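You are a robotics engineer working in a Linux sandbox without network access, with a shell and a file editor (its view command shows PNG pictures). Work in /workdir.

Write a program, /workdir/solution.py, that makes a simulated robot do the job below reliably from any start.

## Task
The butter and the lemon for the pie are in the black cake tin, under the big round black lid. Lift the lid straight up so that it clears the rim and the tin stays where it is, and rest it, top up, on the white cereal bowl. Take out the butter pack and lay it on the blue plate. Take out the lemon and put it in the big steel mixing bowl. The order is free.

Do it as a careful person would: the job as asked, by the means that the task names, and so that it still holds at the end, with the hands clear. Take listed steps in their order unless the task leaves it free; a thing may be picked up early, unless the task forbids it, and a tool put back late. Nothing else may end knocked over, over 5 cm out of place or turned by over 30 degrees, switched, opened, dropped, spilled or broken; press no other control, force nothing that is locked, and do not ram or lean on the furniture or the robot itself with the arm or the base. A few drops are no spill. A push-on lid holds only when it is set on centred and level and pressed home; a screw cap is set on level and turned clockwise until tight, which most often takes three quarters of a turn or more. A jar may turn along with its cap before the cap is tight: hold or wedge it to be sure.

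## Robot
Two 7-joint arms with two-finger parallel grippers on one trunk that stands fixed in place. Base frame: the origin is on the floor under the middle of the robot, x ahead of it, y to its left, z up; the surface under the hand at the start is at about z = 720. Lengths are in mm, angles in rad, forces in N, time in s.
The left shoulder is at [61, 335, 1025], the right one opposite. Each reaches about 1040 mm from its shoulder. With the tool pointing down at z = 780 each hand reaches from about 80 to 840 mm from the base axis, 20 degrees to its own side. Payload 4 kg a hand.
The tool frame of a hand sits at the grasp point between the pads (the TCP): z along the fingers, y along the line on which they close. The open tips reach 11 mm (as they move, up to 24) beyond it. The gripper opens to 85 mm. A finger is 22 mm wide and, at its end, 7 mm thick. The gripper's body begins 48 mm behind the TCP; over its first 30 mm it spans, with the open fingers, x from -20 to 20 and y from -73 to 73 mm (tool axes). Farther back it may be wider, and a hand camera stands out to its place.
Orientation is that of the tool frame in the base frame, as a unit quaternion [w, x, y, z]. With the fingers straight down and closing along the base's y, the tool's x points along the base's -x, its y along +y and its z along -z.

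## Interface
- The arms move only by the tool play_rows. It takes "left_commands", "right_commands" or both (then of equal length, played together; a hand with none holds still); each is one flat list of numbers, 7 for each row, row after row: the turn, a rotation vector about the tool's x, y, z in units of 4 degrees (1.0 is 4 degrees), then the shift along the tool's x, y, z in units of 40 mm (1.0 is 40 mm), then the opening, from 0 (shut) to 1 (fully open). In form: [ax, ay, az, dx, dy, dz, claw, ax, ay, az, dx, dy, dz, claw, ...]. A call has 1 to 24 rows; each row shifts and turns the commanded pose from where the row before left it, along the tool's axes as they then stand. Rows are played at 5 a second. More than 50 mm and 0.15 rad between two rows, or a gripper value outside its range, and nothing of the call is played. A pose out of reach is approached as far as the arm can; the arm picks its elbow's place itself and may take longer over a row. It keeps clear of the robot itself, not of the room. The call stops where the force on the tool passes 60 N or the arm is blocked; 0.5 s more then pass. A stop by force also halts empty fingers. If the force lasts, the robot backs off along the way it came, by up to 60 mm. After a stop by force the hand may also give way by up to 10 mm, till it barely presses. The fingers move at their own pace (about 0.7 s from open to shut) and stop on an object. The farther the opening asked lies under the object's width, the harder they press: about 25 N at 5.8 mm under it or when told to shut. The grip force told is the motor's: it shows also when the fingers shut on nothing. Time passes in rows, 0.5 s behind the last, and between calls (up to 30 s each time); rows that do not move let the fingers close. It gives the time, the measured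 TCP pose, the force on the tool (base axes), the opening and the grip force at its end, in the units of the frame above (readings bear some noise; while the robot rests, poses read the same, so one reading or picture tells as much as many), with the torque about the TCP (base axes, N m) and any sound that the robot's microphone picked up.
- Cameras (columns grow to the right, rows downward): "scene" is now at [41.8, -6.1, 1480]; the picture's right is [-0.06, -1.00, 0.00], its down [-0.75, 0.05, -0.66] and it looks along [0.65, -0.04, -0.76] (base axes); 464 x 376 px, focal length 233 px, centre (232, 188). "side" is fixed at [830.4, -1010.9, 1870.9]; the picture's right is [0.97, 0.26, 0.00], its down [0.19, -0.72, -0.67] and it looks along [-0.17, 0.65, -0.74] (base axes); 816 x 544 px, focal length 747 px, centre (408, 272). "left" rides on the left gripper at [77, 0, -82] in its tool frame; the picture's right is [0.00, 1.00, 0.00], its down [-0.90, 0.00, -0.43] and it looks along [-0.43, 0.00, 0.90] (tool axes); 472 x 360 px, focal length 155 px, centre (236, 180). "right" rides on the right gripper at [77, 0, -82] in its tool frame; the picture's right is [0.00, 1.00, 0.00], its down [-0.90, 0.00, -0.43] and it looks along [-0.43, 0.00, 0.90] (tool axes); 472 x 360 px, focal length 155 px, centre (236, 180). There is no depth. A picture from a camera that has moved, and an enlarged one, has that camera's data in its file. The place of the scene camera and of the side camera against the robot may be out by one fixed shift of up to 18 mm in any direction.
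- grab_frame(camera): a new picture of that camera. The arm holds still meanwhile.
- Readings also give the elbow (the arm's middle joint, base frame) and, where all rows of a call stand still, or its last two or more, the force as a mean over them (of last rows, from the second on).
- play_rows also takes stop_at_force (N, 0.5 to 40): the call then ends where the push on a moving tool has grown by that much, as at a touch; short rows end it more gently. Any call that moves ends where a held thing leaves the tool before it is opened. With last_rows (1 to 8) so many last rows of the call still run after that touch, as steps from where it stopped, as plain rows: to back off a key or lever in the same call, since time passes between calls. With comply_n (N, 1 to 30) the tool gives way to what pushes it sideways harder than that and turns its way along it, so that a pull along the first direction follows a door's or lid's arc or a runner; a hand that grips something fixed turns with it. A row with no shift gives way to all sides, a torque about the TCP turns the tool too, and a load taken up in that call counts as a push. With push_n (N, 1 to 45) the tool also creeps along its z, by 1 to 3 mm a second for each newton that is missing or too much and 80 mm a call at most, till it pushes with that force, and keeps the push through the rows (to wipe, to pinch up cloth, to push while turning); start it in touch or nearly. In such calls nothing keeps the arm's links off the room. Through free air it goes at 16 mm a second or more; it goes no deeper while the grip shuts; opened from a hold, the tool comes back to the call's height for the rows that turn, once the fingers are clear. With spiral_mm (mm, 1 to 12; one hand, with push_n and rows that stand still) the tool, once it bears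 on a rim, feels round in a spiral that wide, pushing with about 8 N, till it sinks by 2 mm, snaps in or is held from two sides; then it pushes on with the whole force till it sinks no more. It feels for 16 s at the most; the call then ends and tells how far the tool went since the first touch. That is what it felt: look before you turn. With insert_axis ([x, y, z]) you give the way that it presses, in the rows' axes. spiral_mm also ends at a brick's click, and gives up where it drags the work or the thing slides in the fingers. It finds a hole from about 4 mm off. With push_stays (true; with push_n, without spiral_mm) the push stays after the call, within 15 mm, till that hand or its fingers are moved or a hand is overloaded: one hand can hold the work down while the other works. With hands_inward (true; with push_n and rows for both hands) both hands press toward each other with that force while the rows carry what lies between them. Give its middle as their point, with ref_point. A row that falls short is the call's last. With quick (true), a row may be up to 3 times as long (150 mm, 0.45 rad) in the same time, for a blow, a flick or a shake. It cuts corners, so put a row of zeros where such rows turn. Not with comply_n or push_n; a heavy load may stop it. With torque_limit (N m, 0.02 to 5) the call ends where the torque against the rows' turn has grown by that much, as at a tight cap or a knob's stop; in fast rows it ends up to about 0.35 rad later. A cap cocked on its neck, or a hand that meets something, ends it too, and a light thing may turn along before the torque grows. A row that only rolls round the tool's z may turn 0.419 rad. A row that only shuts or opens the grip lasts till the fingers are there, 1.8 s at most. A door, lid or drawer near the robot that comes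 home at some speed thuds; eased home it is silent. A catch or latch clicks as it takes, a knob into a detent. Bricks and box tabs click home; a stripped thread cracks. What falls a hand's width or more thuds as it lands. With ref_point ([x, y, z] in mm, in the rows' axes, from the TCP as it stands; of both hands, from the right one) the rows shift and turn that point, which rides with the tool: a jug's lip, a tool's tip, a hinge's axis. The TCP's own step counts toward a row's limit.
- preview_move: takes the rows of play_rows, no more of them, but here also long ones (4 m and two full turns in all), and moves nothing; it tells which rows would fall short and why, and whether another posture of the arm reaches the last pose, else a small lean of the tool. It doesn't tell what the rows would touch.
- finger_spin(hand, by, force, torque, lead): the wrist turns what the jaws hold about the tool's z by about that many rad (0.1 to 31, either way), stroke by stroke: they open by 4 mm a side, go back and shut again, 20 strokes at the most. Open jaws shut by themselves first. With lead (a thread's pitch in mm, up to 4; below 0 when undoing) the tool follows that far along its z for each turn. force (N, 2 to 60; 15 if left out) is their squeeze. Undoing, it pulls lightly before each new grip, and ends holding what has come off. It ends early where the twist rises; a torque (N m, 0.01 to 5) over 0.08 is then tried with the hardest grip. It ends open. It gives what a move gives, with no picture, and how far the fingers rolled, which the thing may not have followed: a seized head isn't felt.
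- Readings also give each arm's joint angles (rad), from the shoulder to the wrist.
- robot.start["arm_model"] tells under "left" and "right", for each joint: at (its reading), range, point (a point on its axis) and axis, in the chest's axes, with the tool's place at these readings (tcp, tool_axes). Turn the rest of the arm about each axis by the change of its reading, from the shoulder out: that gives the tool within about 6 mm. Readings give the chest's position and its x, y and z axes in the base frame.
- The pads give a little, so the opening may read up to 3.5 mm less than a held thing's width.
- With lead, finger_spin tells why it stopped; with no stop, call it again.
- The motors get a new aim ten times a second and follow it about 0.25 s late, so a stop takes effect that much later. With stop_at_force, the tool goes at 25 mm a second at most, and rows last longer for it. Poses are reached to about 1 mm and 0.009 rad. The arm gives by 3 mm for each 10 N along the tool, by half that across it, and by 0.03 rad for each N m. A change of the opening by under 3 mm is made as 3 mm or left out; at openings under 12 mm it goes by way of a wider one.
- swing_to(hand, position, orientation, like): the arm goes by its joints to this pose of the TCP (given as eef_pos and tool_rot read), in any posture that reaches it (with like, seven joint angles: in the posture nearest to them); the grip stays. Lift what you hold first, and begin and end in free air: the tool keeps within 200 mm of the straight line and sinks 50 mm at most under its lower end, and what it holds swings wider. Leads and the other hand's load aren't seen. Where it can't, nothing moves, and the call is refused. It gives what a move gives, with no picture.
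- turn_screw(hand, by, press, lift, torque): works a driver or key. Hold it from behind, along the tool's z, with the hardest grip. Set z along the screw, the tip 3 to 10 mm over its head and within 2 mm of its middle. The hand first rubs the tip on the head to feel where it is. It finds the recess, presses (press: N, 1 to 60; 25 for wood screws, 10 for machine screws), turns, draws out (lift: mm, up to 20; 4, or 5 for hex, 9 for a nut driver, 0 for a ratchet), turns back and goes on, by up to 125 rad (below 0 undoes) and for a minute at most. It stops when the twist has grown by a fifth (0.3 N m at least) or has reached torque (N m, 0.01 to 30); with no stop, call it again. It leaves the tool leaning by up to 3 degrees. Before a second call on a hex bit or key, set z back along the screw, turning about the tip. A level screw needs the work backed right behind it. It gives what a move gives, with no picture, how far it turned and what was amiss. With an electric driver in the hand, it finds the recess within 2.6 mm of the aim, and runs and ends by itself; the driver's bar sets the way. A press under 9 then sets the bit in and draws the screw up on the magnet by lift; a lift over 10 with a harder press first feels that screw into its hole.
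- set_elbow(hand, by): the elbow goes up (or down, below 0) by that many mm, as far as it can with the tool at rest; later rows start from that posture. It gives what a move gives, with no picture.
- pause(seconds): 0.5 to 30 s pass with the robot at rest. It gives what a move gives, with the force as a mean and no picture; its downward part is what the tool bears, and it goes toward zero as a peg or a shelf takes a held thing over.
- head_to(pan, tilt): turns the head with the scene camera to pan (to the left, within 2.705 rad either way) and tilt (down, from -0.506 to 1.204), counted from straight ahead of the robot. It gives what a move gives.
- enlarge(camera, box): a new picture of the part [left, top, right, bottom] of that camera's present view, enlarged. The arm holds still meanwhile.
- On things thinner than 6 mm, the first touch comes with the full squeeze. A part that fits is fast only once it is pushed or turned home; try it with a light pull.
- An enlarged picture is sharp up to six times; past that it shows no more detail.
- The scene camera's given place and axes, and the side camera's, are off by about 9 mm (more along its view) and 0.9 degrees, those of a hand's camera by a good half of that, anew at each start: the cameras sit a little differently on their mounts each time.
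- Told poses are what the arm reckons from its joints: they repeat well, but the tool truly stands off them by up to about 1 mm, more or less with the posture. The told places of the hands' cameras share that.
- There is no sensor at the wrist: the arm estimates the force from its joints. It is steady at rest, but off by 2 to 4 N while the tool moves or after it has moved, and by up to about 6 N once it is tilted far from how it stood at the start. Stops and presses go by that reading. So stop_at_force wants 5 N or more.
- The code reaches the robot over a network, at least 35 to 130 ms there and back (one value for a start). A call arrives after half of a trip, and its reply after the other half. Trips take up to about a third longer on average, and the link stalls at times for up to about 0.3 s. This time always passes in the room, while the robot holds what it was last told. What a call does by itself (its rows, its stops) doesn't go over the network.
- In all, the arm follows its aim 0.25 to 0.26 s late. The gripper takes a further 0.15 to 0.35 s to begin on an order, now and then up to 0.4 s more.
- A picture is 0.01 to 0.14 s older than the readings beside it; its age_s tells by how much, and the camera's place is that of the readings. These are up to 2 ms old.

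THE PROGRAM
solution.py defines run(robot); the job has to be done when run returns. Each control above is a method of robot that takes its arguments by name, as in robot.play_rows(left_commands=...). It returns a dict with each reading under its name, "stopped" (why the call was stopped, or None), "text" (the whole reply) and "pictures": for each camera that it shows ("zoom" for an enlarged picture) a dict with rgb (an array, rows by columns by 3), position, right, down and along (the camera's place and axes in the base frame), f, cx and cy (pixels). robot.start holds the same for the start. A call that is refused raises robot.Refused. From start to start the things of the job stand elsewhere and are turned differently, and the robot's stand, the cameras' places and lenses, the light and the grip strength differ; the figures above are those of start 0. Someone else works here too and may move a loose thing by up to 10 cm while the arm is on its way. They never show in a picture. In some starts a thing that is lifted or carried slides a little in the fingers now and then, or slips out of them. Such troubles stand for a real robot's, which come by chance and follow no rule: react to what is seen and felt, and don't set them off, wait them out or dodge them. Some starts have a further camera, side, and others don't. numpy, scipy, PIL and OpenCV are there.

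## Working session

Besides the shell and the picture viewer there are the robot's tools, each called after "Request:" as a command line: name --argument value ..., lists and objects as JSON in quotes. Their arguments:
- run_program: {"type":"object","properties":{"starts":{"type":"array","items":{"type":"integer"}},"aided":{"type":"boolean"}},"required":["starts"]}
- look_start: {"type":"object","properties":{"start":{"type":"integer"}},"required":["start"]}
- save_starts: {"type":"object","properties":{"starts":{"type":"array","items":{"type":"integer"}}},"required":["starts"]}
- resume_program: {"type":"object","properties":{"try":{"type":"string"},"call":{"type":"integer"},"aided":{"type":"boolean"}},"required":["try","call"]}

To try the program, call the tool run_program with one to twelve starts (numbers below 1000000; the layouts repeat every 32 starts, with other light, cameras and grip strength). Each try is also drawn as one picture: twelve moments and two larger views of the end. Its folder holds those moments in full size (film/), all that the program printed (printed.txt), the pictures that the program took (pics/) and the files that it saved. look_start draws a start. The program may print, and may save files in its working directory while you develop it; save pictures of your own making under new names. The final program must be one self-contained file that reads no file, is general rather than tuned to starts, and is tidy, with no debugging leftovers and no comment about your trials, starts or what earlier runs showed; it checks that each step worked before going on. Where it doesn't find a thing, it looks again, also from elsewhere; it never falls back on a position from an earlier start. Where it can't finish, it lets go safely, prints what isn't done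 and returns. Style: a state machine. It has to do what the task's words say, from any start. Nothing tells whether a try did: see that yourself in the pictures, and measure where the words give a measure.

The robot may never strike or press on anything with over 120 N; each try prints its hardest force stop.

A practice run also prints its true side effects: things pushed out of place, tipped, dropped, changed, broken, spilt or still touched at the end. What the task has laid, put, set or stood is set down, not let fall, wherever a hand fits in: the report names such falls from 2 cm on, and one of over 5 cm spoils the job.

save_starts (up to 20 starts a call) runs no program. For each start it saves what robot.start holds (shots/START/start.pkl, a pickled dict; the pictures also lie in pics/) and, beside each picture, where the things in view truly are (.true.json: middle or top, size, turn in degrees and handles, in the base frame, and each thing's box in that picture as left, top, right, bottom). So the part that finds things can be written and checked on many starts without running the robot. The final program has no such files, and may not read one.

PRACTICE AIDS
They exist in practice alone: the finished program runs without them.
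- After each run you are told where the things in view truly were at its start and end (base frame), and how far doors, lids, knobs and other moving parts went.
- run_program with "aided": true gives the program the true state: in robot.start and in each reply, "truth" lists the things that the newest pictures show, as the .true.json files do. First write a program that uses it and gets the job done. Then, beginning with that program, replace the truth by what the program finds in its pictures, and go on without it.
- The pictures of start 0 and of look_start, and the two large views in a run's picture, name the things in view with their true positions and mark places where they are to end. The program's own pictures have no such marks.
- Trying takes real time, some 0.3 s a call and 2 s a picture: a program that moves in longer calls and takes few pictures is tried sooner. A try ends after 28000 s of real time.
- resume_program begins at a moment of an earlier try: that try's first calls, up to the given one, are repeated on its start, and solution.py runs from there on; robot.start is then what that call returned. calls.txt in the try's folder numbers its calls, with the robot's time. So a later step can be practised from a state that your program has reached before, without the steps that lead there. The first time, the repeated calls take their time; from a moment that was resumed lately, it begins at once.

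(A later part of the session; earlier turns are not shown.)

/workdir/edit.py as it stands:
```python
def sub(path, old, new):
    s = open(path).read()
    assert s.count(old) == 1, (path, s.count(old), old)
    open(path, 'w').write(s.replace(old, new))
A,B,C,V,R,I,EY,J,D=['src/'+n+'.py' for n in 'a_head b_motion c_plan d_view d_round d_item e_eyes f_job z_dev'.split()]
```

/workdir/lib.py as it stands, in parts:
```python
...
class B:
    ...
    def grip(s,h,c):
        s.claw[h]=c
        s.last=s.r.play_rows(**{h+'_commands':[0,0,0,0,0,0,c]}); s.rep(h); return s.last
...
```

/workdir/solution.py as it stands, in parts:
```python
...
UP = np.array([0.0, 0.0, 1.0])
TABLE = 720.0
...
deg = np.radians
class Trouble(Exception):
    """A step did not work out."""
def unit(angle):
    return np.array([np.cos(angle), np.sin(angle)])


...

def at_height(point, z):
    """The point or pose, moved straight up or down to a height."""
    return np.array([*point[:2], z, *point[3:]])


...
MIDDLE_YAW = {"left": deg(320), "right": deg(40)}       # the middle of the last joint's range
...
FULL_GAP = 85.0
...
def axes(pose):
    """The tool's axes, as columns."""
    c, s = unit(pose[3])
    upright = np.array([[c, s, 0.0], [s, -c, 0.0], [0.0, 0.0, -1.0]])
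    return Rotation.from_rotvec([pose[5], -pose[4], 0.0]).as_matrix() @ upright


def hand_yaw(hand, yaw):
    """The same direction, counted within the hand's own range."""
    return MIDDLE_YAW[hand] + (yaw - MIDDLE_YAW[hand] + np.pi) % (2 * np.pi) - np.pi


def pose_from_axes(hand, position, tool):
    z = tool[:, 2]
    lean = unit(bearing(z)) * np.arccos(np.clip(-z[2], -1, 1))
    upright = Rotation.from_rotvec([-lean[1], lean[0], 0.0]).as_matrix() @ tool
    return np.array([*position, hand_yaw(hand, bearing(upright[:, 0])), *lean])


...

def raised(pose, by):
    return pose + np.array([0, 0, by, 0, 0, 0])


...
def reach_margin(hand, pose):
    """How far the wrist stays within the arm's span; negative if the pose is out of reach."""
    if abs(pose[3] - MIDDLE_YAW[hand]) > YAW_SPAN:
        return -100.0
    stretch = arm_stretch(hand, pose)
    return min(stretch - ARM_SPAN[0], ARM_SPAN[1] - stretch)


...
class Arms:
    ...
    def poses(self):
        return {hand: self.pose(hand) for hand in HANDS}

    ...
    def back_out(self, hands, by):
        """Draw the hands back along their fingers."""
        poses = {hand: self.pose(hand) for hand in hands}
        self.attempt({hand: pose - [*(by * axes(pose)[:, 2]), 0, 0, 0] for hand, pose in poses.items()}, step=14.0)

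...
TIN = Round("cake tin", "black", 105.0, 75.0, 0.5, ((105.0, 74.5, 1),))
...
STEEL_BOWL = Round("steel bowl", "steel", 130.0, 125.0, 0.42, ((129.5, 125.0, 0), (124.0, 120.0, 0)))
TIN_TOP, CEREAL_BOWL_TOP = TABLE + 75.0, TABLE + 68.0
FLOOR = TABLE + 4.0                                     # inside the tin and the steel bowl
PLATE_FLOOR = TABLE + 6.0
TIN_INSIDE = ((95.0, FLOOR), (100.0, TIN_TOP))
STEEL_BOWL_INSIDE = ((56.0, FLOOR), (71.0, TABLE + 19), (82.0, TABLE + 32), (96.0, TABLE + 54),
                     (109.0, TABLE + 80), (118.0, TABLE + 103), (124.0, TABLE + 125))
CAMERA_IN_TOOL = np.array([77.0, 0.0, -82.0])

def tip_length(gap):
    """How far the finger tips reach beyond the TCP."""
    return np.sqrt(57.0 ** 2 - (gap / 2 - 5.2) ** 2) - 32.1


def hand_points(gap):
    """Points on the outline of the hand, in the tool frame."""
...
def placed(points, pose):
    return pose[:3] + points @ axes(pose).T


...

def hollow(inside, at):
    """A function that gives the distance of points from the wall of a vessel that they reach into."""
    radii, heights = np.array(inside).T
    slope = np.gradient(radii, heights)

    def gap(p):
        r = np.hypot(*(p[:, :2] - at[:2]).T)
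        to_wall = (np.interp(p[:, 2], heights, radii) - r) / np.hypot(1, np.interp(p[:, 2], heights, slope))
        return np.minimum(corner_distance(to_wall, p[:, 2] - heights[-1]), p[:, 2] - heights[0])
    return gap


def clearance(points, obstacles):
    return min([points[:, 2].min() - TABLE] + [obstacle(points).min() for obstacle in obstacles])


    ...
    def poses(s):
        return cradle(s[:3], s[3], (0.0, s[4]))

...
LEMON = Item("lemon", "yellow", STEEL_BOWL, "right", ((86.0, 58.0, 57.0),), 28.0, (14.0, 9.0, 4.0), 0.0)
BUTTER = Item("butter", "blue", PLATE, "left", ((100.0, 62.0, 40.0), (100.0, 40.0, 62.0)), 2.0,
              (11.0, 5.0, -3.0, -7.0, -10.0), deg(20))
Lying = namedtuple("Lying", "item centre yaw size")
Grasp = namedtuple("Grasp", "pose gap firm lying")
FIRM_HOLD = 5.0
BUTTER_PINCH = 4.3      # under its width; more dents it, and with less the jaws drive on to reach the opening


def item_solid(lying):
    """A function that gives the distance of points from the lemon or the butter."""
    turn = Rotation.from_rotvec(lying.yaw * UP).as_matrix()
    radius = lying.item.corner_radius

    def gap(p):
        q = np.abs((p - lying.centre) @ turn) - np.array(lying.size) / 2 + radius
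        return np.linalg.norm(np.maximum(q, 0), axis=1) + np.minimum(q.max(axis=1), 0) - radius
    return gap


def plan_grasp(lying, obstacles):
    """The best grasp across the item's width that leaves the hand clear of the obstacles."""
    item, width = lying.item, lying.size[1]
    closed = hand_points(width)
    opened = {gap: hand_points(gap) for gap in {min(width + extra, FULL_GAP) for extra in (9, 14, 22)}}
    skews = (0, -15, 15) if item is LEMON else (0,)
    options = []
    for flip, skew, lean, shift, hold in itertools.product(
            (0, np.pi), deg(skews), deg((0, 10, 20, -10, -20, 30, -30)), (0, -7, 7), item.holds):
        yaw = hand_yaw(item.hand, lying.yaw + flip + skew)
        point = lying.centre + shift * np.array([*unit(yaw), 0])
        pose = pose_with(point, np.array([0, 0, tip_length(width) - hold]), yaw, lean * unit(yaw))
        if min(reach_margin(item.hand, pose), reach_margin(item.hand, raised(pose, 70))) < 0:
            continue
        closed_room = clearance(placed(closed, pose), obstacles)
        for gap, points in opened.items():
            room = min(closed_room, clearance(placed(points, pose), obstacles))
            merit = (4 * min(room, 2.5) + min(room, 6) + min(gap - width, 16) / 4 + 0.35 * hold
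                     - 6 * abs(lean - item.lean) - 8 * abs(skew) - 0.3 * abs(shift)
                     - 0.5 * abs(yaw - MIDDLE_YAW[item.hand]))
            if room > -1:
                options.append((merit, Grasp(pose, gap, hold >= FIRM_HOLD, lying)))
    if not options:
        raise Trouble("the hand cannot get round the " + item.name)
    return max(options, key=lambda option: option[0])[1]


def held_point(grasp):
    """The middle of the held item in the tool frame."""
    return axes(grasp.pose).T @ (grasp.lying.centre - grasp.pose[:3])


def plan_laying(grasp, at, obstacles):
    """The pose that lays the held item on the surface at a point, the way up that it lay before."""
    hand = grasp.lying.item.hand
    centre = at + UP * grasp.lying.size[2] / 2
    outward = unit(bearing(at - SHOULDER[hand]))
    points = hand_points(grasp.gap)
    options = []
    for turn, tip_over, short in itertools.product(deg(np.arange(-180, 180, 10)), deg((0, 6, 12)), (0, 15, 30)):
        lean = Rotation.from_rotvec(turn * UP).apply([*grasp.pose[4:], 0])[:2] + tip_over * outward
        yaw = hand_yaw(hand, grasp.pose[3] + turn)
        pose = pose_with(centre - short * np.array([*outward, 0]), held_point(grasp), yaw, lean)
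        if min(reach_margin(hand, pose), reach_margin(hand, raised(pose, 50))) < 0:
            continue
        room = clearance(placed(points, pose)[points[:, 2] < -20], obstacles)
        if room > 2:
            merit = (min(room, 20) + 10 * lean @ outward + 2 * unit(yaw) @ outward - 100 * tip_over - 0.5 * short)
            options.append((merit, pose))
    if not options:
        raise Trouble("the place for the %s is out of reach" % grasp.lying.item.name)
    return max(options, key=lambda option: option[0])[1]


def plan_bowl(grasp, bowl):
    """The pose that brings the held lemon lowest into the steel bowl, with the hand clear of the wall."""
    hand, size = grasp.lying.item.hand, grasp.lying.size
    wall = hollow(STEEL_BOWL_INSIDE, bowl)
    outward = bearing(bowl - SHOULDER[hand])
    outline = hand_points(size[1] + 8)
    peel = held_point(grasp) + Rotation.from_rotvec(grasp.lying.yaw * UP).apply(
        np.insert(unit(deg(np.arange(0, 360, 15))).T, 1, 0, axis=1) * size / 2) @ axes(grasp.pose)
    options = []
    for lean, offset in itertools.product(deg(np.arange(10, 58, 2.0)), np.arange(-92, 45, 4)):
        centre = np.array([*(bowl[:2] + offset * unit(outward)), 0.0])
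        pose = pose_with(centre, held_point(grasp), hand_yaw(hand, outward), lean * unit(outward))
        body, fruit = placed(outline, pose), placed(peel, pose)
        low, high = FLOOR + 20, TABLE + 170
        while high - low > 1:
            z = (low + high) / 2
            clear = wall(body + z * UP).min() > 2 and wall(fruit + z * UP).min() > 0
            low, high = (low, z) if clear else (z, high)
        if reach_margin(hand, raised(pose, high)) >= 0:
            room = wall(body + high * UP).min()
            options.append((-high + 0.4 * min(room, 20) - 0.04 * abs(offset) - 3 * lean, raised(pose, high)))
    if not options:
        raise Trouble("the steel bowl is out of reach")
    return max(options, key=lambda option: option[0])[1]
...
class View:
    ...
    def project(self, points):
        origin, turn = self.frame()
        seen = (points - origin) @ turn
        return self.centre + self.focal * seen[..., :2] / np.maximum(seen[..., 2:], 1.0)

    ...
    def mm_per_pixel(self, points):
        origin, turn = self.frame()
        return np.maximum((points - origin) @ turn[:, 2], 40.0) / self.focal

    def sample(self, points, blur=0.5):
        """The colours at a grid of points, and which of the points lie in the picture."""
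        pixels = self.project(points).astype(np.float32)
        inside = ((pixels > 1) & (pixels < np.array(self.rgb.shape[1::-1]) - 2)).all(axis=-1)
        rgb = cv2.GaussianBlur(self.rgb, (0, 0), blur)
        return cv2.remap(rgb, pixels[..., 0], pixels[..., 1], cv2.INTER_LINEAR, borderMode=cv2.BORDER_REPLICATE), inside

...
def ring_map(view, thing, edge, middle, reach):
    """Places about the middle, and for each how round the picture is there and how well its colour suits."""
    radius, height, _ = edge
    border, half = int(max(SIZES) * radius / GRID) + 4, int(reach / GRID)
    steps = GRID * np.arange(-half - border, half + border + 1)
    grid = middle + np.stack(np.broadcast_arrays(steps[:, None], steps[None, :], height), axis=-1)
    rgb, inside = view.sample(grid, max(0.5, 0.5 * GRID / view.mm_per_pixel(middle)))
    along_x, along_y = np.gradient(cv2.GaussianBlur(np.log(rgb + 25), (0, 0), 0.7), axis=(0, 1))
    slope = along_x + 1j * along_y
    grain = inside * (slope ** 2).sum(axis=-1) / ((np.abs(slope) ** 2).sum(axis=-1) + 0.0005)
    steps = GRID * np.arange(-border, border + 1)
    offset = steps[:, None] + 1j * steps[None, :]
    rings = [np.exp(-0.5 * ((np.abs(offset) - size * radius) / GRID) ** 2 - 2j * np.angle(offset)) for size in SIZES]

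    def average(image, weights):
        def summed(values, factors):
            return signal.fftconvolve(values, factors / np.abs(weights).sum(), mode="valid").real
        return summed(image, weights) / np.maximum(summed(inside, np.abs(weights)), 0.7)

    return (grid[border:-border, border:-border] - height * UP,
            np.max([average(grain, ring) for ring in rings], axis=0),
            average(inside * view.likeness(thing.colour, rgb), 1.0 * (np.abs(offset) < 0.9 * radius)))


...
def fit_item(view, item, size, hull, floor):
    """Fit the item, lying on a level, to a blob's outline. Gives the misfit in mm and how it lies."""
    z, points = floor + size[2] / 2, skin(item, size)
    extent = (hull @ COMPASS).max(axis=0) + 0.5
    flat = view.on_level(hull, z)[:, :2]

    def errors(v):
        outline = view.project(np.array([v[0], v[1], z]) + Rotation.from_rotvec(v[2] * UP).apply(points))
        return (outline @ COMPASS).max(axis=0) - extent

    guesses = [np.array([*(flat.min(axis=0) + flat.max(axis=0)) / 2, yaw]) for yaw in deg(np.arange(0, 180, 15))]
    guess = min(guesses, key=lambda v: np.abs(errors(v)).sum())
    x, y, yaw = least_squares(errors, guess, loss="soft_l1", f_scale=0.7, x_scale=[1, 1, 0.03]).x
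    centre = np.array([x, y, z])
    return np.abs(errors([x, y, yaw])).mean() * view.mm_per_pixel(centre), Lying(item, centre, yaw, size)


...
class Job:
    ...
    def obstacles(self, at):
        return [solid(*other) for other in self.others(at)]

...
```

```bash
cd /workdir && cat t_ncc.py; echo ------; cat data.py; echo -----; cat src_all.py; echo ----; cat mont.py; ls runs | tail -30; ls runs/054_start79 runs/054_start79/pics | head -100
```

```text
exec(open('t_fix.py').read().split("if __name__")[0])
import time
def level_grid(xs, ys, z):
    return np.stack(np.broadcast_arrays(xs[:, None], ys[None, :], z), axis=-1)
STEP=1.5
FACE=level_grid(np.arange(-48,49,STEP),np.arange(-28.5,29,STEP),20.)
def turned(yaw): return Rotation.from_rotvec(yaw*UP).as_matrix()
def pattern(red, blur):
    p=ndimage.gaussian_filter(red,blur/STEP)-ndimage.gaussian_filter(red,10/STEP)
    return p/(np.linalg.norm(p)+1e-6)
def red_at(view,points):
    return ndimage.map_coordinates(view.rgb[...,0],np.moveaxis(view.project(points)[...,::-1],-1,0),order=1,mode='nearest')
def learn(view,ly): return red_at(view,ly.centre+FACE@turned(ly.yaw).T)
def find(view,known,middle,reach):
    steps=np.arange(-reach-50,reach+50,2*STEP); grid=level_grid(steps,steps,0.)
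    small=np.float32(cv2.GaussianBlur(known,(0,0),1.5)[::2,::2])
    guesses=[]
    for yaw in deg(np.arange(0,360,12)):
        pts=middle+grid@turned(yaw).T
        red=view.sample(pts,max(0.5,2/view.mm_per_pixel(middle)))[0][...,0]
        m=cv2.matchTemplate(red,small,cv2.TM_CCOEFF_NORMED)
        b=np.unravel_index(np.argmax(m),m.shape)
        guesses.append((m[b],pts[b]-turned(yaw)@FACE[0,0],yaw))
    guesses.sort(key=lambda g:-g[0])
    out=[]
    for sc,c,yaw in guesses[:3]:
        v=np.zeros(6)
        def pose(v): return c+v[:3], Rotation.from_rotvec(v[3:]/50).as_matrix()@turned(yaw)
        def err(v,blur):
            cc,T=pose(v); return np.append((pattern(red_at(view,cc+FACE@T.T),blur)-pattern(known,blur)).ravel(),v/400)
        for blur in (3,1.2):
            r=least_squares(lambda w:err(w-10,blur),v+10,diff_step=0.03,max_nfev=20); v=r.x-10
        cc,T=pose(v)
        out.append((round(1-r.cost,2),round(float(sc),2),np.round(cc,1).tolist(),round(np.degrees(bearing(T[:,0]))),np.round(T[:,2],2).tolist()))
    return max(out)
if __name__=='__main__':
  run='runs/054_start79'; m=pickle.load(open(run+'/mounts.pkl','rb'))
  fs=sorted(glob.glob(run+'/pics/*_left.png')+glob.glob(run+'/pics/*_zoom.png')+glob.glob(run+'/pics/*_right.png'))
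  pr=None
  for f in fs:
    n=int(os.path.basename(f)[:3])
    if n<130 or n>330: continue
    cam=f[:-4].split('_')[-1].replace('zoom','scene')
    v=View(cam,picture(f),m[cam])
    if pr is None:
        ly=cam=='left' and find_item(v,BUTTER,FLOOR,disc_mask(v,np.array([500,100,795.]),105))
        if ly: pr=learn(v,ly); print(f,ly.centre)
        continue
    t=time.time(); print(f[-14:],find(v,pr,np.array([600,140,768.]),200),round(time.time()-t,1))
------
import json,glob,os,numpy as np
from PIL import Image
def load(run):
    log=json.load(open(run+'/log.json'))
    files=[f for f in sorted(glob.glob(run+'/pics/*.png')) if not os.path.basename(f).startswith('000_')]
    if len(files)==len(log)+1: log.append(dict(log[-1],camera="zoom"))
    out=[]
    for f,l in zip(files,log):
        assert l['camera'] in f,(f,l['camera'])
        out.append(dict(l,file=f,truth={t['name']:t for t in (l['truth'] or [])}))
    return out
def picture(f):
    j=json.load(open(f[:-4]+'.json'))
    j['rgb']=np.array(Image.open(f).convert('RGB')); return j
RUNS=[r for r in sorted(glob.glob('runs/02[23]_*'))+['runs/012_start0'] if r!='runs/022_start13']
-----
import glob
exec(''.join(open('src/'+f).read() for f in ('a_head.py','b_motion.py','c_plan.py','d_view.py','d_round.py','d_item.py') if glob.glob('src/'+f)))
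from data import *
TN={LID:'pail lid',TIN:'cake tin',CEREAL_BOWL:'cereal bowl',PLATE:'side plate',STEEL_BOWL:'steel mixing bowl'}
def true_at(d,x,thing):
    name=TN[thing]; i=d.index(x)
    t=[y['truth'][name] for y in d[i::-1]+d[i:] if name in y['truth']][0]
    return np.array([*t['centre'][:2],t['foot_top_z'][0]],float)
def cam(x): return 'scene' if x['camera']=='zoom' else x['camera']
----
import sys
from PIL import Image, ImageDraw
def mont(files,out,cols=3,w=None):
    ims=[Image.open(f).convert('RGB') for f in files]
    if w: ims=[i.resize((w,int(i.height*w/i.width)),Image.LANCZOS) for i in ims]
    W=max(i.width for i in ims);H=max(i.height for i in ims)
    m=Image.new('RGB',(W*cols,H*((len(ims)+cols-1)//cols)))
    for k,(i,f) in enumerate(zip(ims,files)):
        m.paste(i,(W*(k%cols),H*(k//cols))); ImageDraw.Draw(m).text((W*(k%cols)+3,H*(k//cols)+3),f.replace('runs/','').replace('/pics','')[-34:],fill=(255,255,0))
    m.save(out)
if __name__=='__main__':
    mont(sys.argv[4:],sys.argv[1],int(sys.argv[2]),int(sys.argv[3]) or None)
035_start3
036_start67
036_start73
036_start75
036_start88
037_start107
037_start66
037_start74
037_start79
037_start90
037_start95
039_start74
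044_start79
045_start79
046_start79
047_start79
048_start79
049_start79
050_start79
051_start79
052_start52
053_start35
054_start107
054_start132
054_start141
054_start151
054_start155
054_start74
054_start79
054_start95
runs/054_start79:
calls.txt
dev.txt
film
film.png
mounts.pkl
pics
printed.txt
solution.py

runs/054_start79/pics:
000_left.json
000_left.png
000_right.json
000_right.png
000_scene.json
000_scene.png
000_side.json
000_side.png
007_scene.json
007_scene.png
008_zoom.json
008_zoom.png
013_left.json
013_left.png
017_left.json
017_left.png
021_left.json
021_left.png
024_left.json
024_left.png
032_right.json
032_right.png
036_right.json
036_right.png
039_right.json
039_right.png
043_right.json
043_right.png
047_right.json
047_right.png
050_zoom.json
050_zoom.png
051_zoom.json
051_zoom.png
052_zoom.json
052_zoom.png
053_zoom.json
053_zoom.png
060_left.json
060_left.png
061_right.json
061_right.png
066_left.json
066_left.png
067_right.json
067_right.png
073_zoom.json
073_zoom.png
077_zoom.json
077_zoom.png
083_left.json
083_left.png
084_right.json
084_right.png
089_left.json
089_left.png
090_right.json
090_right.png
100_right.json
100_right.png
104_right.json
104_right.png
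112_right.json
112_right.png
113_zoom.json
113_zoom.png
117_right.json
117_right.png
122_right.json
122_right.png
129_right.json
129_right.png
137_left.json
137_left.png
140_left.json
140_left.png
153_left.json
153_left.png
156_left.json
156_left.png
164_left.json
164_left.png
171_zoom.json
171_zoom.png
172_zoom.json
172_zoom.png
177_left.json
177_left.png
181_zoom.json
```

```bash
cd /workdir && sed -n 95,200p runs/054_start79/dev.txt; cat runs/054_start79/printed.txt; sed -n 130,175p runs/054_start79/calls.txt | cut -c1-200
```

```text
leave_item t=173
   shows right lemon True
feasible t=176
   -> feasible True
seek_item t=182
   find left cake tin ([501.1, 100.9, 720.0], 0.0, 0.87)
   item left lemon None
   item left butter ([500.6, 142.5, 744.0], 0, (100.0, 62.0, 40.0))
take_item t=190
   find left cake tin ([501.2, 100.8, 720.0], 0.0, 0.7)
   item left butter ([500.5, 141.7, 744.0], 0, (100.0, 62.0, 40.0))
   follow True {} [('left', [500.4, 142.0, 872.2], [-0.1, 0.3, -0.1], [-0.4, 0.0, -2.1], 76.5, 0.1)] None
   follow True {'stop_at_force': 12} [('left', [500.4, 141.6, 773.0], [-0.1, -0.1, 0.3], [-0.3, -1.6, 0.3], 76.5, 0.1)] None
   follow True {} [('left', [500.7, 141.8, 773.4], [0.3, 0.2, 0.4], [0.0, -1.7, 2.2], 59.8, 13.6)] None
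shift_item t=202
   follow True {} [('left', [499.7, 142.4, 777.5], [-0.8, 0.7, -1.2], [0.5, -1.0, -2.5], 59.8, 12.9)] None
   follow True {'stop_at_force': 12} [('left', [502.3, 100.5, 779.5], [1.1, -0.3, 0.8], [-1.0, -0.8, -3.0], 59.8, 12.8)] None
   follow False {'stop_at_force': 6} [('left', [501.1, 100.8, 773.5], [-0.1, 0.0, 3.8], [-1.1, -0.2, -2.4], 59.8, 12.9)] stopped in row 5 (left hand): the force on the tool changed by as much as was asked; the commanded pose now lies on the row's line, as far along as the tool got
   follow True {} [('left', [501.2, 100.8, 773.6], [0.1, 0.0, 0.1], [-1.1, -0.3, 0.2], 81.6, 0.0)] None
   find left cake tin ([501.0, 101.0, 720.0], 0.0, 0.69)
   item left butter ([500.6, 102.3, 744.0], 1, (100.0, 62.0, 40.0))
take_item t=212
   find left cake tin ([500.8, 100.9, 720.0], 0.0, 0.7)
   item left butter ([500.2, 102.9, 744.0], 0, (100.0, 62.0, 40.0))
   follow True {} [('left', [497.4, 103.4, 851.5], [-0.1, 0.5, 0.1], [1.2, 0.3, -0.6], 81.6, 0.1)] None
   follow True {'stop_at_force': 12} [('left', [497.9, 101.8, 750.9], [0.4, -1.1, -0.4], [-1.6, -0.8, -1.0], 84.7, 0.0)] None
   follow True {} [('left', [498.2, 102.2, 751.4], [0.3, 0.4, 0.5], [-1.6, -0.8, -0.5], 59.5, 15.8)] None
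put_item t=223
   find left plate ([755.0, 209.2, 720.0], 0.0, 0.92)
   follow False {} [('left', [704.8, 191.8, 920.4], [-48.1, -17.9, 0.4], [0.2, 1.1, -1.8], 56.4, 0.0)] stopped in row 8 (left hand): the held thing left the tool; the commanded pose is now the measured one
let_go t=229
survey t=230
feasible t=230
   -> feasible True
   find scene lid ([442.8, -158.8, 795.0], -2.5, 0.87)
   find scene plate ([758.8, 207.4, 720.0], 5.4, 0.69)
   find scene steel bowl ([768.0, -201.2, 720.0], 5.3, 0.83)
   find scene cake tin ([493.2, 100.9, 720.0], -25.5, 0.88)
   shows scene lemon True
seek_item t=237
   find left cake tin ([500.3, 100.8, 720.0], 0.0, 0.87)
   item left lemon None
   item left butter None
feasible t=247
   -> feasible True
   shows scene butter False
feasible t=262
   -> feasible True
   shows left butter False
   item scene butter None
   item scene butter None
   item scene butter None
   item scene butter None
   item scene butter None
   item scene butter None
feasible t=279
   -> feasible True
   item right butter None
   item right butter None
feasible t=286
   -> feasible True
   item left butter None
   item left butter None
feasible t=294
   -> feasible True
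   item right butter None
   item right butter None
feasible t=303
   -> feasible True
   item left butter ([641.0, 152.1, 751.0], 155, (100.0, 40.0, 62.0))
   item left lemon None
   item left butter ([641.2, 147.6, 751.0], 148, (100.0, 40.0, 62.0))
take_item t=314
   item left butter None
   item left lemon None
   item left butter ([641.7, 145.1, 751.0], 139, (100.0, 40.0, 62.0))
   follow False {'stop_at_force': 12} [('left', [646.3, 142.4, 788.9], [1.2, 0.2, 12.3], [-1.1, 0.0, 4.5], 54.7, 1.1)] stopped in row 11 (left hand): the force on the tool changed by as much as was asked; the commanded pose now lies on the row's line, as far along as the tool got
let_go t=334
survey t=335
feasible t=336
   -> feasible True
   find scene lid ([442.9, -158.8, 795.0], -2.8, 0.86)
   find scene plate ([758.7, 208.4, 720.0], 6.4, 0.71)
   find scene steel bowl ([768.2, -200.7, 720.0], 3.2, 0.85)
   find scene cake tin ([493.5, 99.5, 720.0], -30.5, 0.89)
   shows scene lemon True
seek_item t=344
   find left cake tin ([499.8, 100.6, 720.0], 0.0, 0.89)
   item left lemon None
   item left butter None
feasible t=354
   -> feasible True
   shows scene butter False
feasible t=368
   -> feasible True
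   shows left butter False
   item scene butter None
   item scene butter None
   item scene butter None
   item scene butter None
   item scene butter None
   item scene butter None
feasible t=385
   -> feasible True
   item right butter None
   item right butter None
put_item: a hand did not get to its place: stopped in row 8 (left hand): the held thing left the tool; the commanded pose is now the measured one
take_item: a hand met something on its way: stopped in row 11 (left hand): the force on the tool changed by as much as was asked; the commanded pose now lies on the row's line, as far along as the tool got
take_item: a hand met something on its way: stopped in row 11 (left hand): the force on the tool changed by as much as was asked; the commanded pose now lies on the row's line, as far along as the tool got
seek_item: the butter was not found
take_item: a hand met something on its way: stopped in row 8 (left hand): the force on the tool changed by as much as was asked; the commanded pose now lies on the row's line, as far along as the tool got
Not done: the butter is not on the plate.
130 215.8 s play_rows
131 220.5 s play_rows
132 221.7 s play_rows
133 223.3 s pause
134 225.5 s play_rows
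135 226.7 s pause
136 226.8 s grab_frame
137 228.9 s play_rows
138 230.1 s pause
139 230.2 s preview_move
140 233.6 s play_rows
141 236.9 s play_rows
142 237.0 s enlarge
143 239.6 s enlarge
144 243.0 s play_rows
145 246.2 s play_rows
146 247.4 s pause
147 247.5 s grab_frame
148 247.8 s preview_move
149 251.0 s play_rows
150 254.3 s play_rows
151 254.4 s enlarge
152 257.8 s play_rows
153 261.1 s play_rows
154 262.2 s pause
155 262.3 s grab_frame
156 262.5 s preview_move
157 265.9 s play_rows
158 269.1 s play_rows
159 269.2 s enlarge
160 270.7 s head_to
161 271.8 s pause
162 271.9 s grab_frame
163 272.1 s enlarge
164 273.7 s head_to
165 274.8 s pause
166 275.0 s grab_frame
167 275.1 s enlarge
168 277.9 s play_rows
169 279.0 s pause
170 279.2 s grab_frame
171 279.3 s preview_move
172 282.1 s play_rows
173 285.0 s play_rows
174 286.1 s pause
175 286.2 s grab_frame
```

View /workdir/runs/054_start79/film.png

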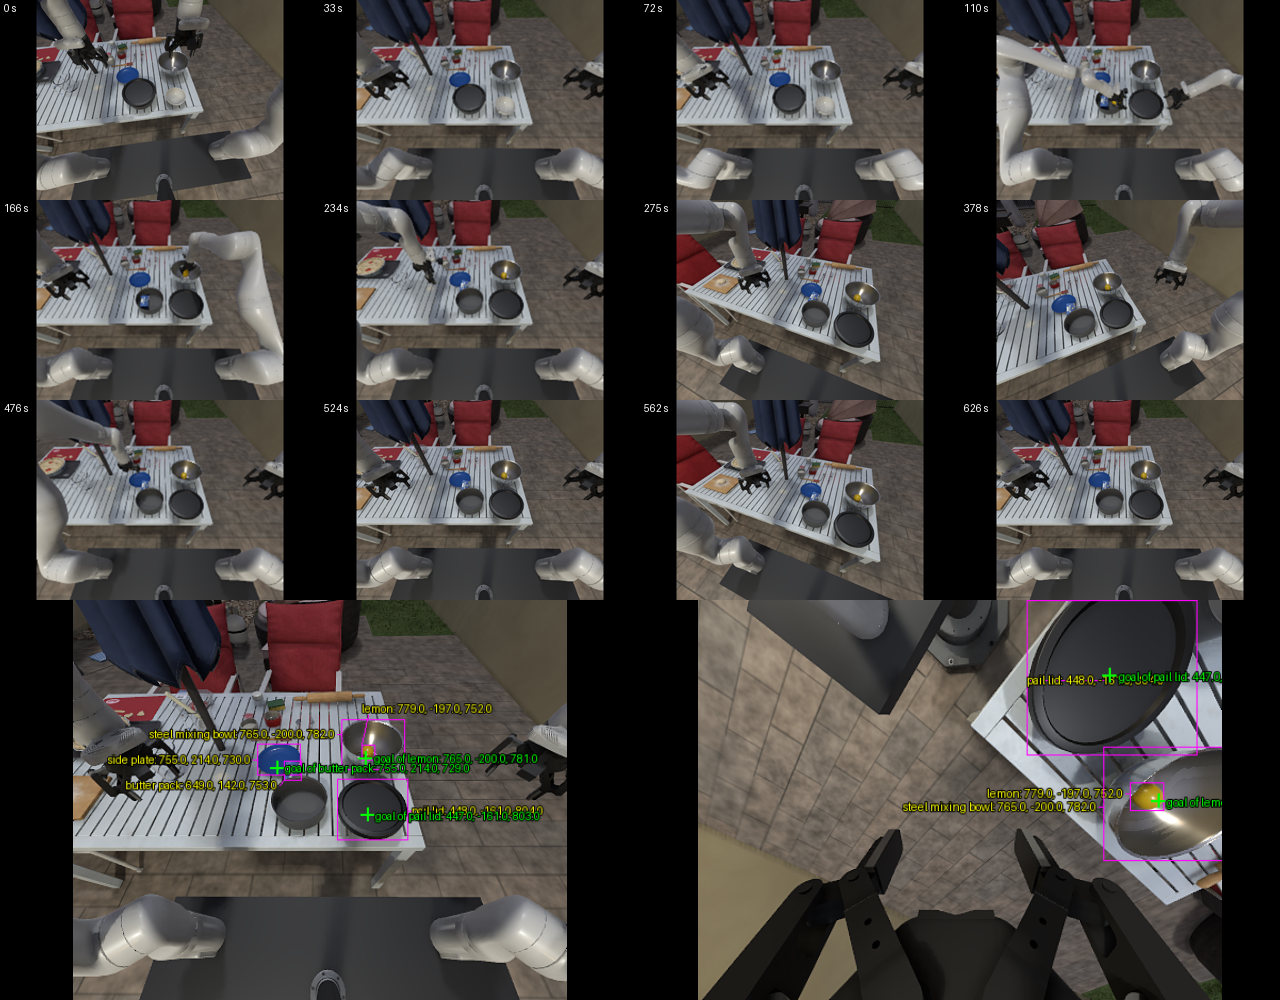

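```bash
cd /workdir && cp -r src src_054 && cp solution.py v/solution_054.py && python3 - <<'EOF'
from edit import *
sub(A, '''def at_height(point, z):''', '''def about_z(angle):
    return Rotation.from_rotvec(angle * UP).as_matrix()


def level_grid(xs, ys, z):
    return np.stack(np.broadcast_arrays(xs[:, None], ys[None, :], z), axis=-1)


def at_height(point, z):''')
sub(R, '''np.stack(np.broadcast_arrays(steps[:, None], steps[None, :], height), axis=-1)''', '''level_grid(steps, steps, height)''')
sub(B, '''def raised(pose, by):
    return pose + np.array([0, 0, by, 0, 0, 0])
''', '''def raised(pose, by, along=UP):
    return pose + np.array([*(by * along), 0, 0, 0])
''')
sub(B, '''{hand: pose - [*(by * axes(pose)[:, 2]), 0, 0, 0] for hand, pose in poses.items()}''', '''{hand: raised(pose, -by, axes(pose)[:, 2]) for hand, pose in poses.items()}''')

sub(C, '''TIN_INSIDE = ((95.0, FLOOR), (100.0, TIN_TOP))
STEEL_BOWL_INSIDE = ((56.0, FLOOR), (71.0, TABLE + 19), (82.0, TABLE + 32), (96.0, TABLE + 54),
                     (109.0, TABLE + 80), (118.0, TABLE + 103), (124.0, TABLE + 125))
''', '''LID_FLOOR = 23.5                                        # over its underside
INSIDE = {TIN: ((95.0, FLOOR), (100.0, TIN_TOP)),       # radii at heights
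          STEEL_BOWL: ((56.0, FLOOR), (71.0, TABLE + 19), (82.0, TABLE + 32), (96.0, TABLE + 54),
                       (109.0, TABLE + 80), (118.0, TABLE + 103), (124.0, TABLE + 125))}
''')
sub(C, '''def hollow(inside, at):
    """A function that gives the distance of points from the wall of a vessel that they reach into."""
    radii, heights = np.array(inside).T''', '''def hollow(vessel, at):
    """A function that gives the distance of points from the wall of a vessel that they reach into."""
    radii, heights = np.array(INSIDE[vessel]).T''')
sub(C, '''(11.0, 5.0, -3.0, -7.0, -10.0), deg(20))
Lying = namedtuple("Lying", "item centre yaw size")''', '''(11.0, 5.0, 1.0, -3.0, -7.0, -10.0), deg(20))
Lying = namedtuple("Lying", "item centre turn size")    # the turn's columns run along length, width and height''')
sub(C, '''FIRM_HOLD = 5.0
''', '''FIRM_HOLD = 5.0
APPROACH = 45.0         # the hand's last way to an item, square to its top
''')
sub(C, '''    turn = Rotation.from_rotvec(lying.yaw * UP).as_matrix()
    radius = lying.item.corner_radius

    def gap(p):
        q = np.abs((p - lying.centre) @ turn)''', '''    radius = lying.item.corner_radius

    def gap(p):
        q = np.abs((p - lying.centre) @ lying.turn)''')
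s = open(C).read()
a, b = s.index('def plan_grasp('), s.index('def held_point(')
s = s[:a] + '''def grips(lying):
    """Ways to take the item across its width: the hand's pose, its hold, and a merit."""
    item = lying.item
    skews, rolls = ((0, -15, 15), (0, -20, 20, -40, 40)) if item is LEMON else ((0,), (0,))
    for flip, skew, roll, lean in itertools.product((0, np.pi), deg(skews), deg(rolls), deg(np.arange(-50, 51, 10))):
        along = unit(flip + skew)
        tool = lying.turn @ axes([0, 0, 0, flip + skew, *(lean * along + [0, roll])])
        pose = pose_from_axes(item.hand, lying.centre, tool)
        merit = (-6 * abs(lean - item.lean) - 8 * abs(skew) - 20 * abs(roll) - 20 * max(np.hypot(*pose[4:]) - 0.53, 0)
                 - 0.5 * abs(pose[3] - MIDDLE_YAW[item.hand]))
        for shift, hold in itertools.product((0, -7, 7), item.holds):
            offset = shift * lying.turn[:, :2] @ along + (hold - tip_length(lying.size[1])) * tool[:, 2]
            yield raised(pose, 1, offset), hold, merit + 0.35 * hold - 0.3 * abs(shift)


def plan_grasp(lying, obstacles):
    """The best grasp that leaves the hand clear of the obstacles."""
    hand, width = lying.item.hand, lying.size[1]
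    closed = hand_points(width)
    opened = {gap: hand_points(gap) for gap in {min(width + extra, FULL_GAP) for extra in (9, 14, 22)}}
    best, best_merit = None, -np.inf
    for pose, hold, merit in sorted(grips(lying), key=lambda grip: -grip[2]):
        before = raised(pose, APPROACH, lying.turn[:, 2])
        if merit + 20 < best_merit or min(reach_margin(hand, pose), reach_margin(hand, raised(before, 25))) < 0:
            continue
        closed_room = clearance(placed(closed, pose), obstacles)
        for gap, points in opened.items():
            room = min(closed_room, clearance(np.vstack([placed(points, pose), placed(points, before)]), obstacles))
            for_room = 4 * min(room, 2.5) + min(room, 6) + min(gap - width, 16) / 4
            if room > -1 and merit + for_room > best_merit:
                best, best_merit = Grasp(pose, gap, hold >= FIRM_HOLD, lying), merit + for_room
    if best is None:
        raise Trouble("the hand cannot get round the " + lying.item.name)
    return best


''' + s[b:]
open(C, 'w').write(s)
sub(C, '''    """The pose that lays the held item on the surface at a point, the way up that it lay before."""
    hand = grasp.lying.item.hand
''', '''    """The pose that lays the held item level on the surface at a point, the way up that it lay before."""
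    hand = grasp.lying.item.hand
    level = pose_from_axes(hand, at, grasp.lying.turn.T @ axes(grasp.pose))
''')
sub(C, '''        lean = Rotation.from_rotvec(turn * UP).apply([*grasp.pose[4:], 0])[:2] + tip_over * outward
        yaw = hand_yaw(hand, grasp.pose[3] + turn)''', '''        lean = about_z(turn)[:2, :2] @ level[4:] + tip_over * outward
        yaw = hand_yaw(hand, level[3] + turn)''')
sub(C, '''hollow(STEEL_BOWL_INSIDE, bowl)''', '''hollow(STEEL_BOWL, bowl)''')
sub(C, '''    peel = held_point(grasp) + Rotation.from_rotvec(grasp.lying.yaw * UP).apply(
        np.insert(unit(deg(np.arange(0, 360, 15))).T, 1, 0, axis=1) * size / 2) @ axes(grasp.pose)
''', '''    section = np.insert(unit(deg(np.arange(0, 360, 15))).T, 1, 0, axis=1) * size / 2
    peel = held_point(grasp) + section @ grasp.lying.turn.T @ axes(grasp.pose)
''')

sub(I, '''Rotation.from_rotvec(v[2] * UP).apply(points))''', '''points @ about_z(v[2]).T)''')
sub(I, '''Lying(item, centre, yaw, size)''', '''Lying(item, centre, about_z(yaw), size)''')
s = open(I).read()
s += '''

FACE_STEP = 1.5
FACE = level_grid(np.arange(-48, 49, FACE_STEP), np.arange(-28.5, 29, FACE_STEP), 20.0)     # the butter's top


def read_print(view, centre, turn):
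    """What the picture shows on the top of a butter pack that lies so. The print is clearest in red."""
    pixels = view.project(centre + FACE @ turn.T)
    return ndimage.map_coordinates(view.rgb[..., 0], (pixels[..., 1], pixels[..., 0]), order=1, mode="nearest")


def pattern(red, blur):
    """The print's details, apart from the light on it."""
    details = ndimage.gaussian_filter(red, blur / FACE_STEP) - ndimage.gaussian_filter(red, 10 / FACE_STEP)
    return details.ravel() / (np.linalg.norm(details) + 1e-6)


def fit_print(view, known, centre, turn):
    """Shift and turn the butter till the picture shows its known print. Gives the likeness and how it lies."""
    def moved(v):
        return centre + v[:3], Rotation.from_rotvec(v[3:] / 50).as_matrix() @ turn

    def errors(v):
        return np.append(pattern(read_print(view, *moved(v)), blur) - wanted, v / 400)

    def slopes(v):
        return np.column_stack([(errors(v + step) - errors(v - step)) / 0.6 for step in 0.3 * np.eye(6)])

    change = np.zeros(6)
    for blur in (3.0, 1.2):
        wanted = pattern(known, blur)
        fit = least_squares(errors, change, slopes, max_nfev=20)
        change = fit.x
    return 1 - fit.cost, Lying(BUTTER, *moved(change), BUTTER.sizes[0])


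def find_print(view, known, near, reach):
    """How the butter lies within reach of a point on its floor, level or not, if its print shows; or None."""
    steps = np.arange(-reach - 50, reach + 50, 2 * FACE_STEP)
    coarse = cv2.GaussianBlur(known, (0, 0), 1.5)[::2, ::2]
    guesses = []
    for turn in map(about_z, deg(np.arange(0, 360, 12))):
        grid = near + level_grid(steps, steps, 44.0) @ turn.T
        red = view.sample(grid, max(0.5, 2 / view.mm_per_pixel(near)))[0][..., 0]
        scores = cv2.matchTemplate(red, coarse, cv2.TM_CCOEFF_NORMED)
        best = np.unravel_index(np.argmax(scores), scores.shape)
        guesses.append((scores[best], grid[best] - turn @ FACE[0, 0], turn))
    guesses.sort(key=lambda guess: -guess[0])
    likeness, lying = max((fit_print(view, known, *guess[1:]) for guess in guesses[:3]), key=lambda fit: fit[0])
    return lying if likeness > 0.7 else None
'''
open(I, 'w').write(s)
EOF
cat t_fix.py; cat t_regi.py; ls runs
```

```text
exec(open('src_all.py').read())
import pickle,sys,re
LAY={}
def layout(k):
    t={}
    for f in glob.glob('shots/%d/pics/*.true.json'%(k%32)):
        for x in json.load(open(f))['things']: t[x['name']]=x
    return {th:np.array([*t[n]['centre'][:2],TABLE]) for th,n in TN.items() if n in t and th is not LID}|{TIN:np.array([*t['pail lid']['centre'][:2],TABLE])}
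if __name__=='__main__':
  res={}
  for run in sorted(glob.glob('runs/03[126]_*')):
    if run.endswith('56'): continue
    k=int(run.split('start')[1]); P=layout(k)
    mounts=pickle.load(open(run+'/mounts.pkl','rb'))
    fs=sorted(glob.glob(run+'/pics/*_left.png')+glob.glob(run+'/pics/*_right.png'))
    for f in fs:
        if int(os.path.basename(f)[:3])<95: continue
        cam=f[:-4].split('_')[-1]; v=View(cam,picture(f),mounts[cam])
        for th in (TIN,STEEL_BOWL if cam=='right' else PLATE):
            if distance(v.told_origin,P[th])>330: continue
            s=find_round(v,th,P[th]+[7,-9,0],130,[(o,a) for o,a in P.items() if o is not th])
            res.setdefault(th.name,[]).append((round(distance(s.at,P[th]),1),round(float(s.score),2),f[5:].replace('/pics','')) if s else None)
  for n,r in res.items():
    ok=sorted(x for x in r if x); print(n,len(r),'found',len(ok),'median',ok[len(ok)//2][0],'least score',min(x[1] for x in ok)); print('   ',ok[-7:])
exec(open('t_fix.py').read().split("if __name__")[0])
from multiprocessing import Pool
_fit=fit_item; LAST=[]
def fit_item(*a):
    r=_fit(*a); LAST.append(r[0]); return r
def job(run):
    k=int(run.split('start')[1]); P=layout(k); out=[]
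    mounts=pickle.load(open(run+'/mounts.pkl','rb'))
    for f in sorted(glob.glob(run+'/pics/*_left.png')+glob.glob(run+'/pics/*_right.png')):
        if int(os.path.basename(f)[:3])<90: continue
        cam=f[:-4].split('_')[-1]; v=View(cam,picture(f),mounts[cam])
        if distance(v.told_origin,P[TIN])>170: continue
        allowed=disc_mask(v,at_height(P[TIN],TIN_TOP),105)
        for item,off in ((LEMON,(-3,-54)),(BUTTER,(0,40))):
            LAST.clear(); s=find_item(v,item,FLOOR,allowed)
            if LAST: out.append((item.name,f[5:].replace('/pics',''),round(float(min(LAST)),1),s and np.round(s.centre[:2]-P[TIN][:2]-off,1).tolist(),s and round(np.degrees(s.yaw)),s and s.size[1]))
    return out
if __name__=='__main__':
  runs=[r for r in sorted(glob.glob('runs/03[1267]_*')+glob.glob('runs/0[6-9]?_*')) if os.path.exists(r+'/mounts.pkl')]
  with Pool(2) as p: res=sum(p.map(job,runs),[])
  for n in ('lemon','butter'):
    r=[x for x in res if x[0]==n]
    good=[x for x in r if x[3] and np.hypot(*x[3])<6]
    print(n,len(r),'good',len(good),'misfit',np.percentile([x[2] for x in good],[50,90,100]),'mean off',np.mean([x[3] for x in good],axis=0),'sd',np.std([x[3] for x in good],axis=0))
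    for x in r:
        if x not in good and not (n=='butter' and x[3] and abs(x[3][1]+40)<6 and abs(x[3][0])<6): print('   ',x[1:])
003_start0
004_start0
005_start0
006_start0
007_start12
008_start0
009_start0
010_start0
010_start1
010_start2
010_start3
011_start0
012_start0
013_start0
014_start0
015_start0
016_start0
017_start0
018_start0
019_start0
020_start0
021_start0
022_start10
022_start13
022_start19
022_start2
022_start31
022_start9
023_start1
023_start11
023_start12
023_start13
023_start14
023_start15
023_start3
023_start4
023_start5
023_start6
023_start7
023_start8
024_start0
025_start12
026_start1
027_start13
028_start13
029_start1
030_start11
031_start48
032_start35
032_start43
032_start52
032_start56
033_start56
034_start35
035_start11
035_start15
035_start3
036_start67
036_start73
036_start75
036_start88
037_start107
037_start66
037_start74
037_start79
037_start90
037_start95
039_start74
044_start79
045_start79
046_start79
047_start79
048_start79
049_start79
050_start79
051_start79
052_start52
053_start35
054_start107
054_start132
054_start141
054_start151
054_start155
054_start74
054_start79
054_start95
```

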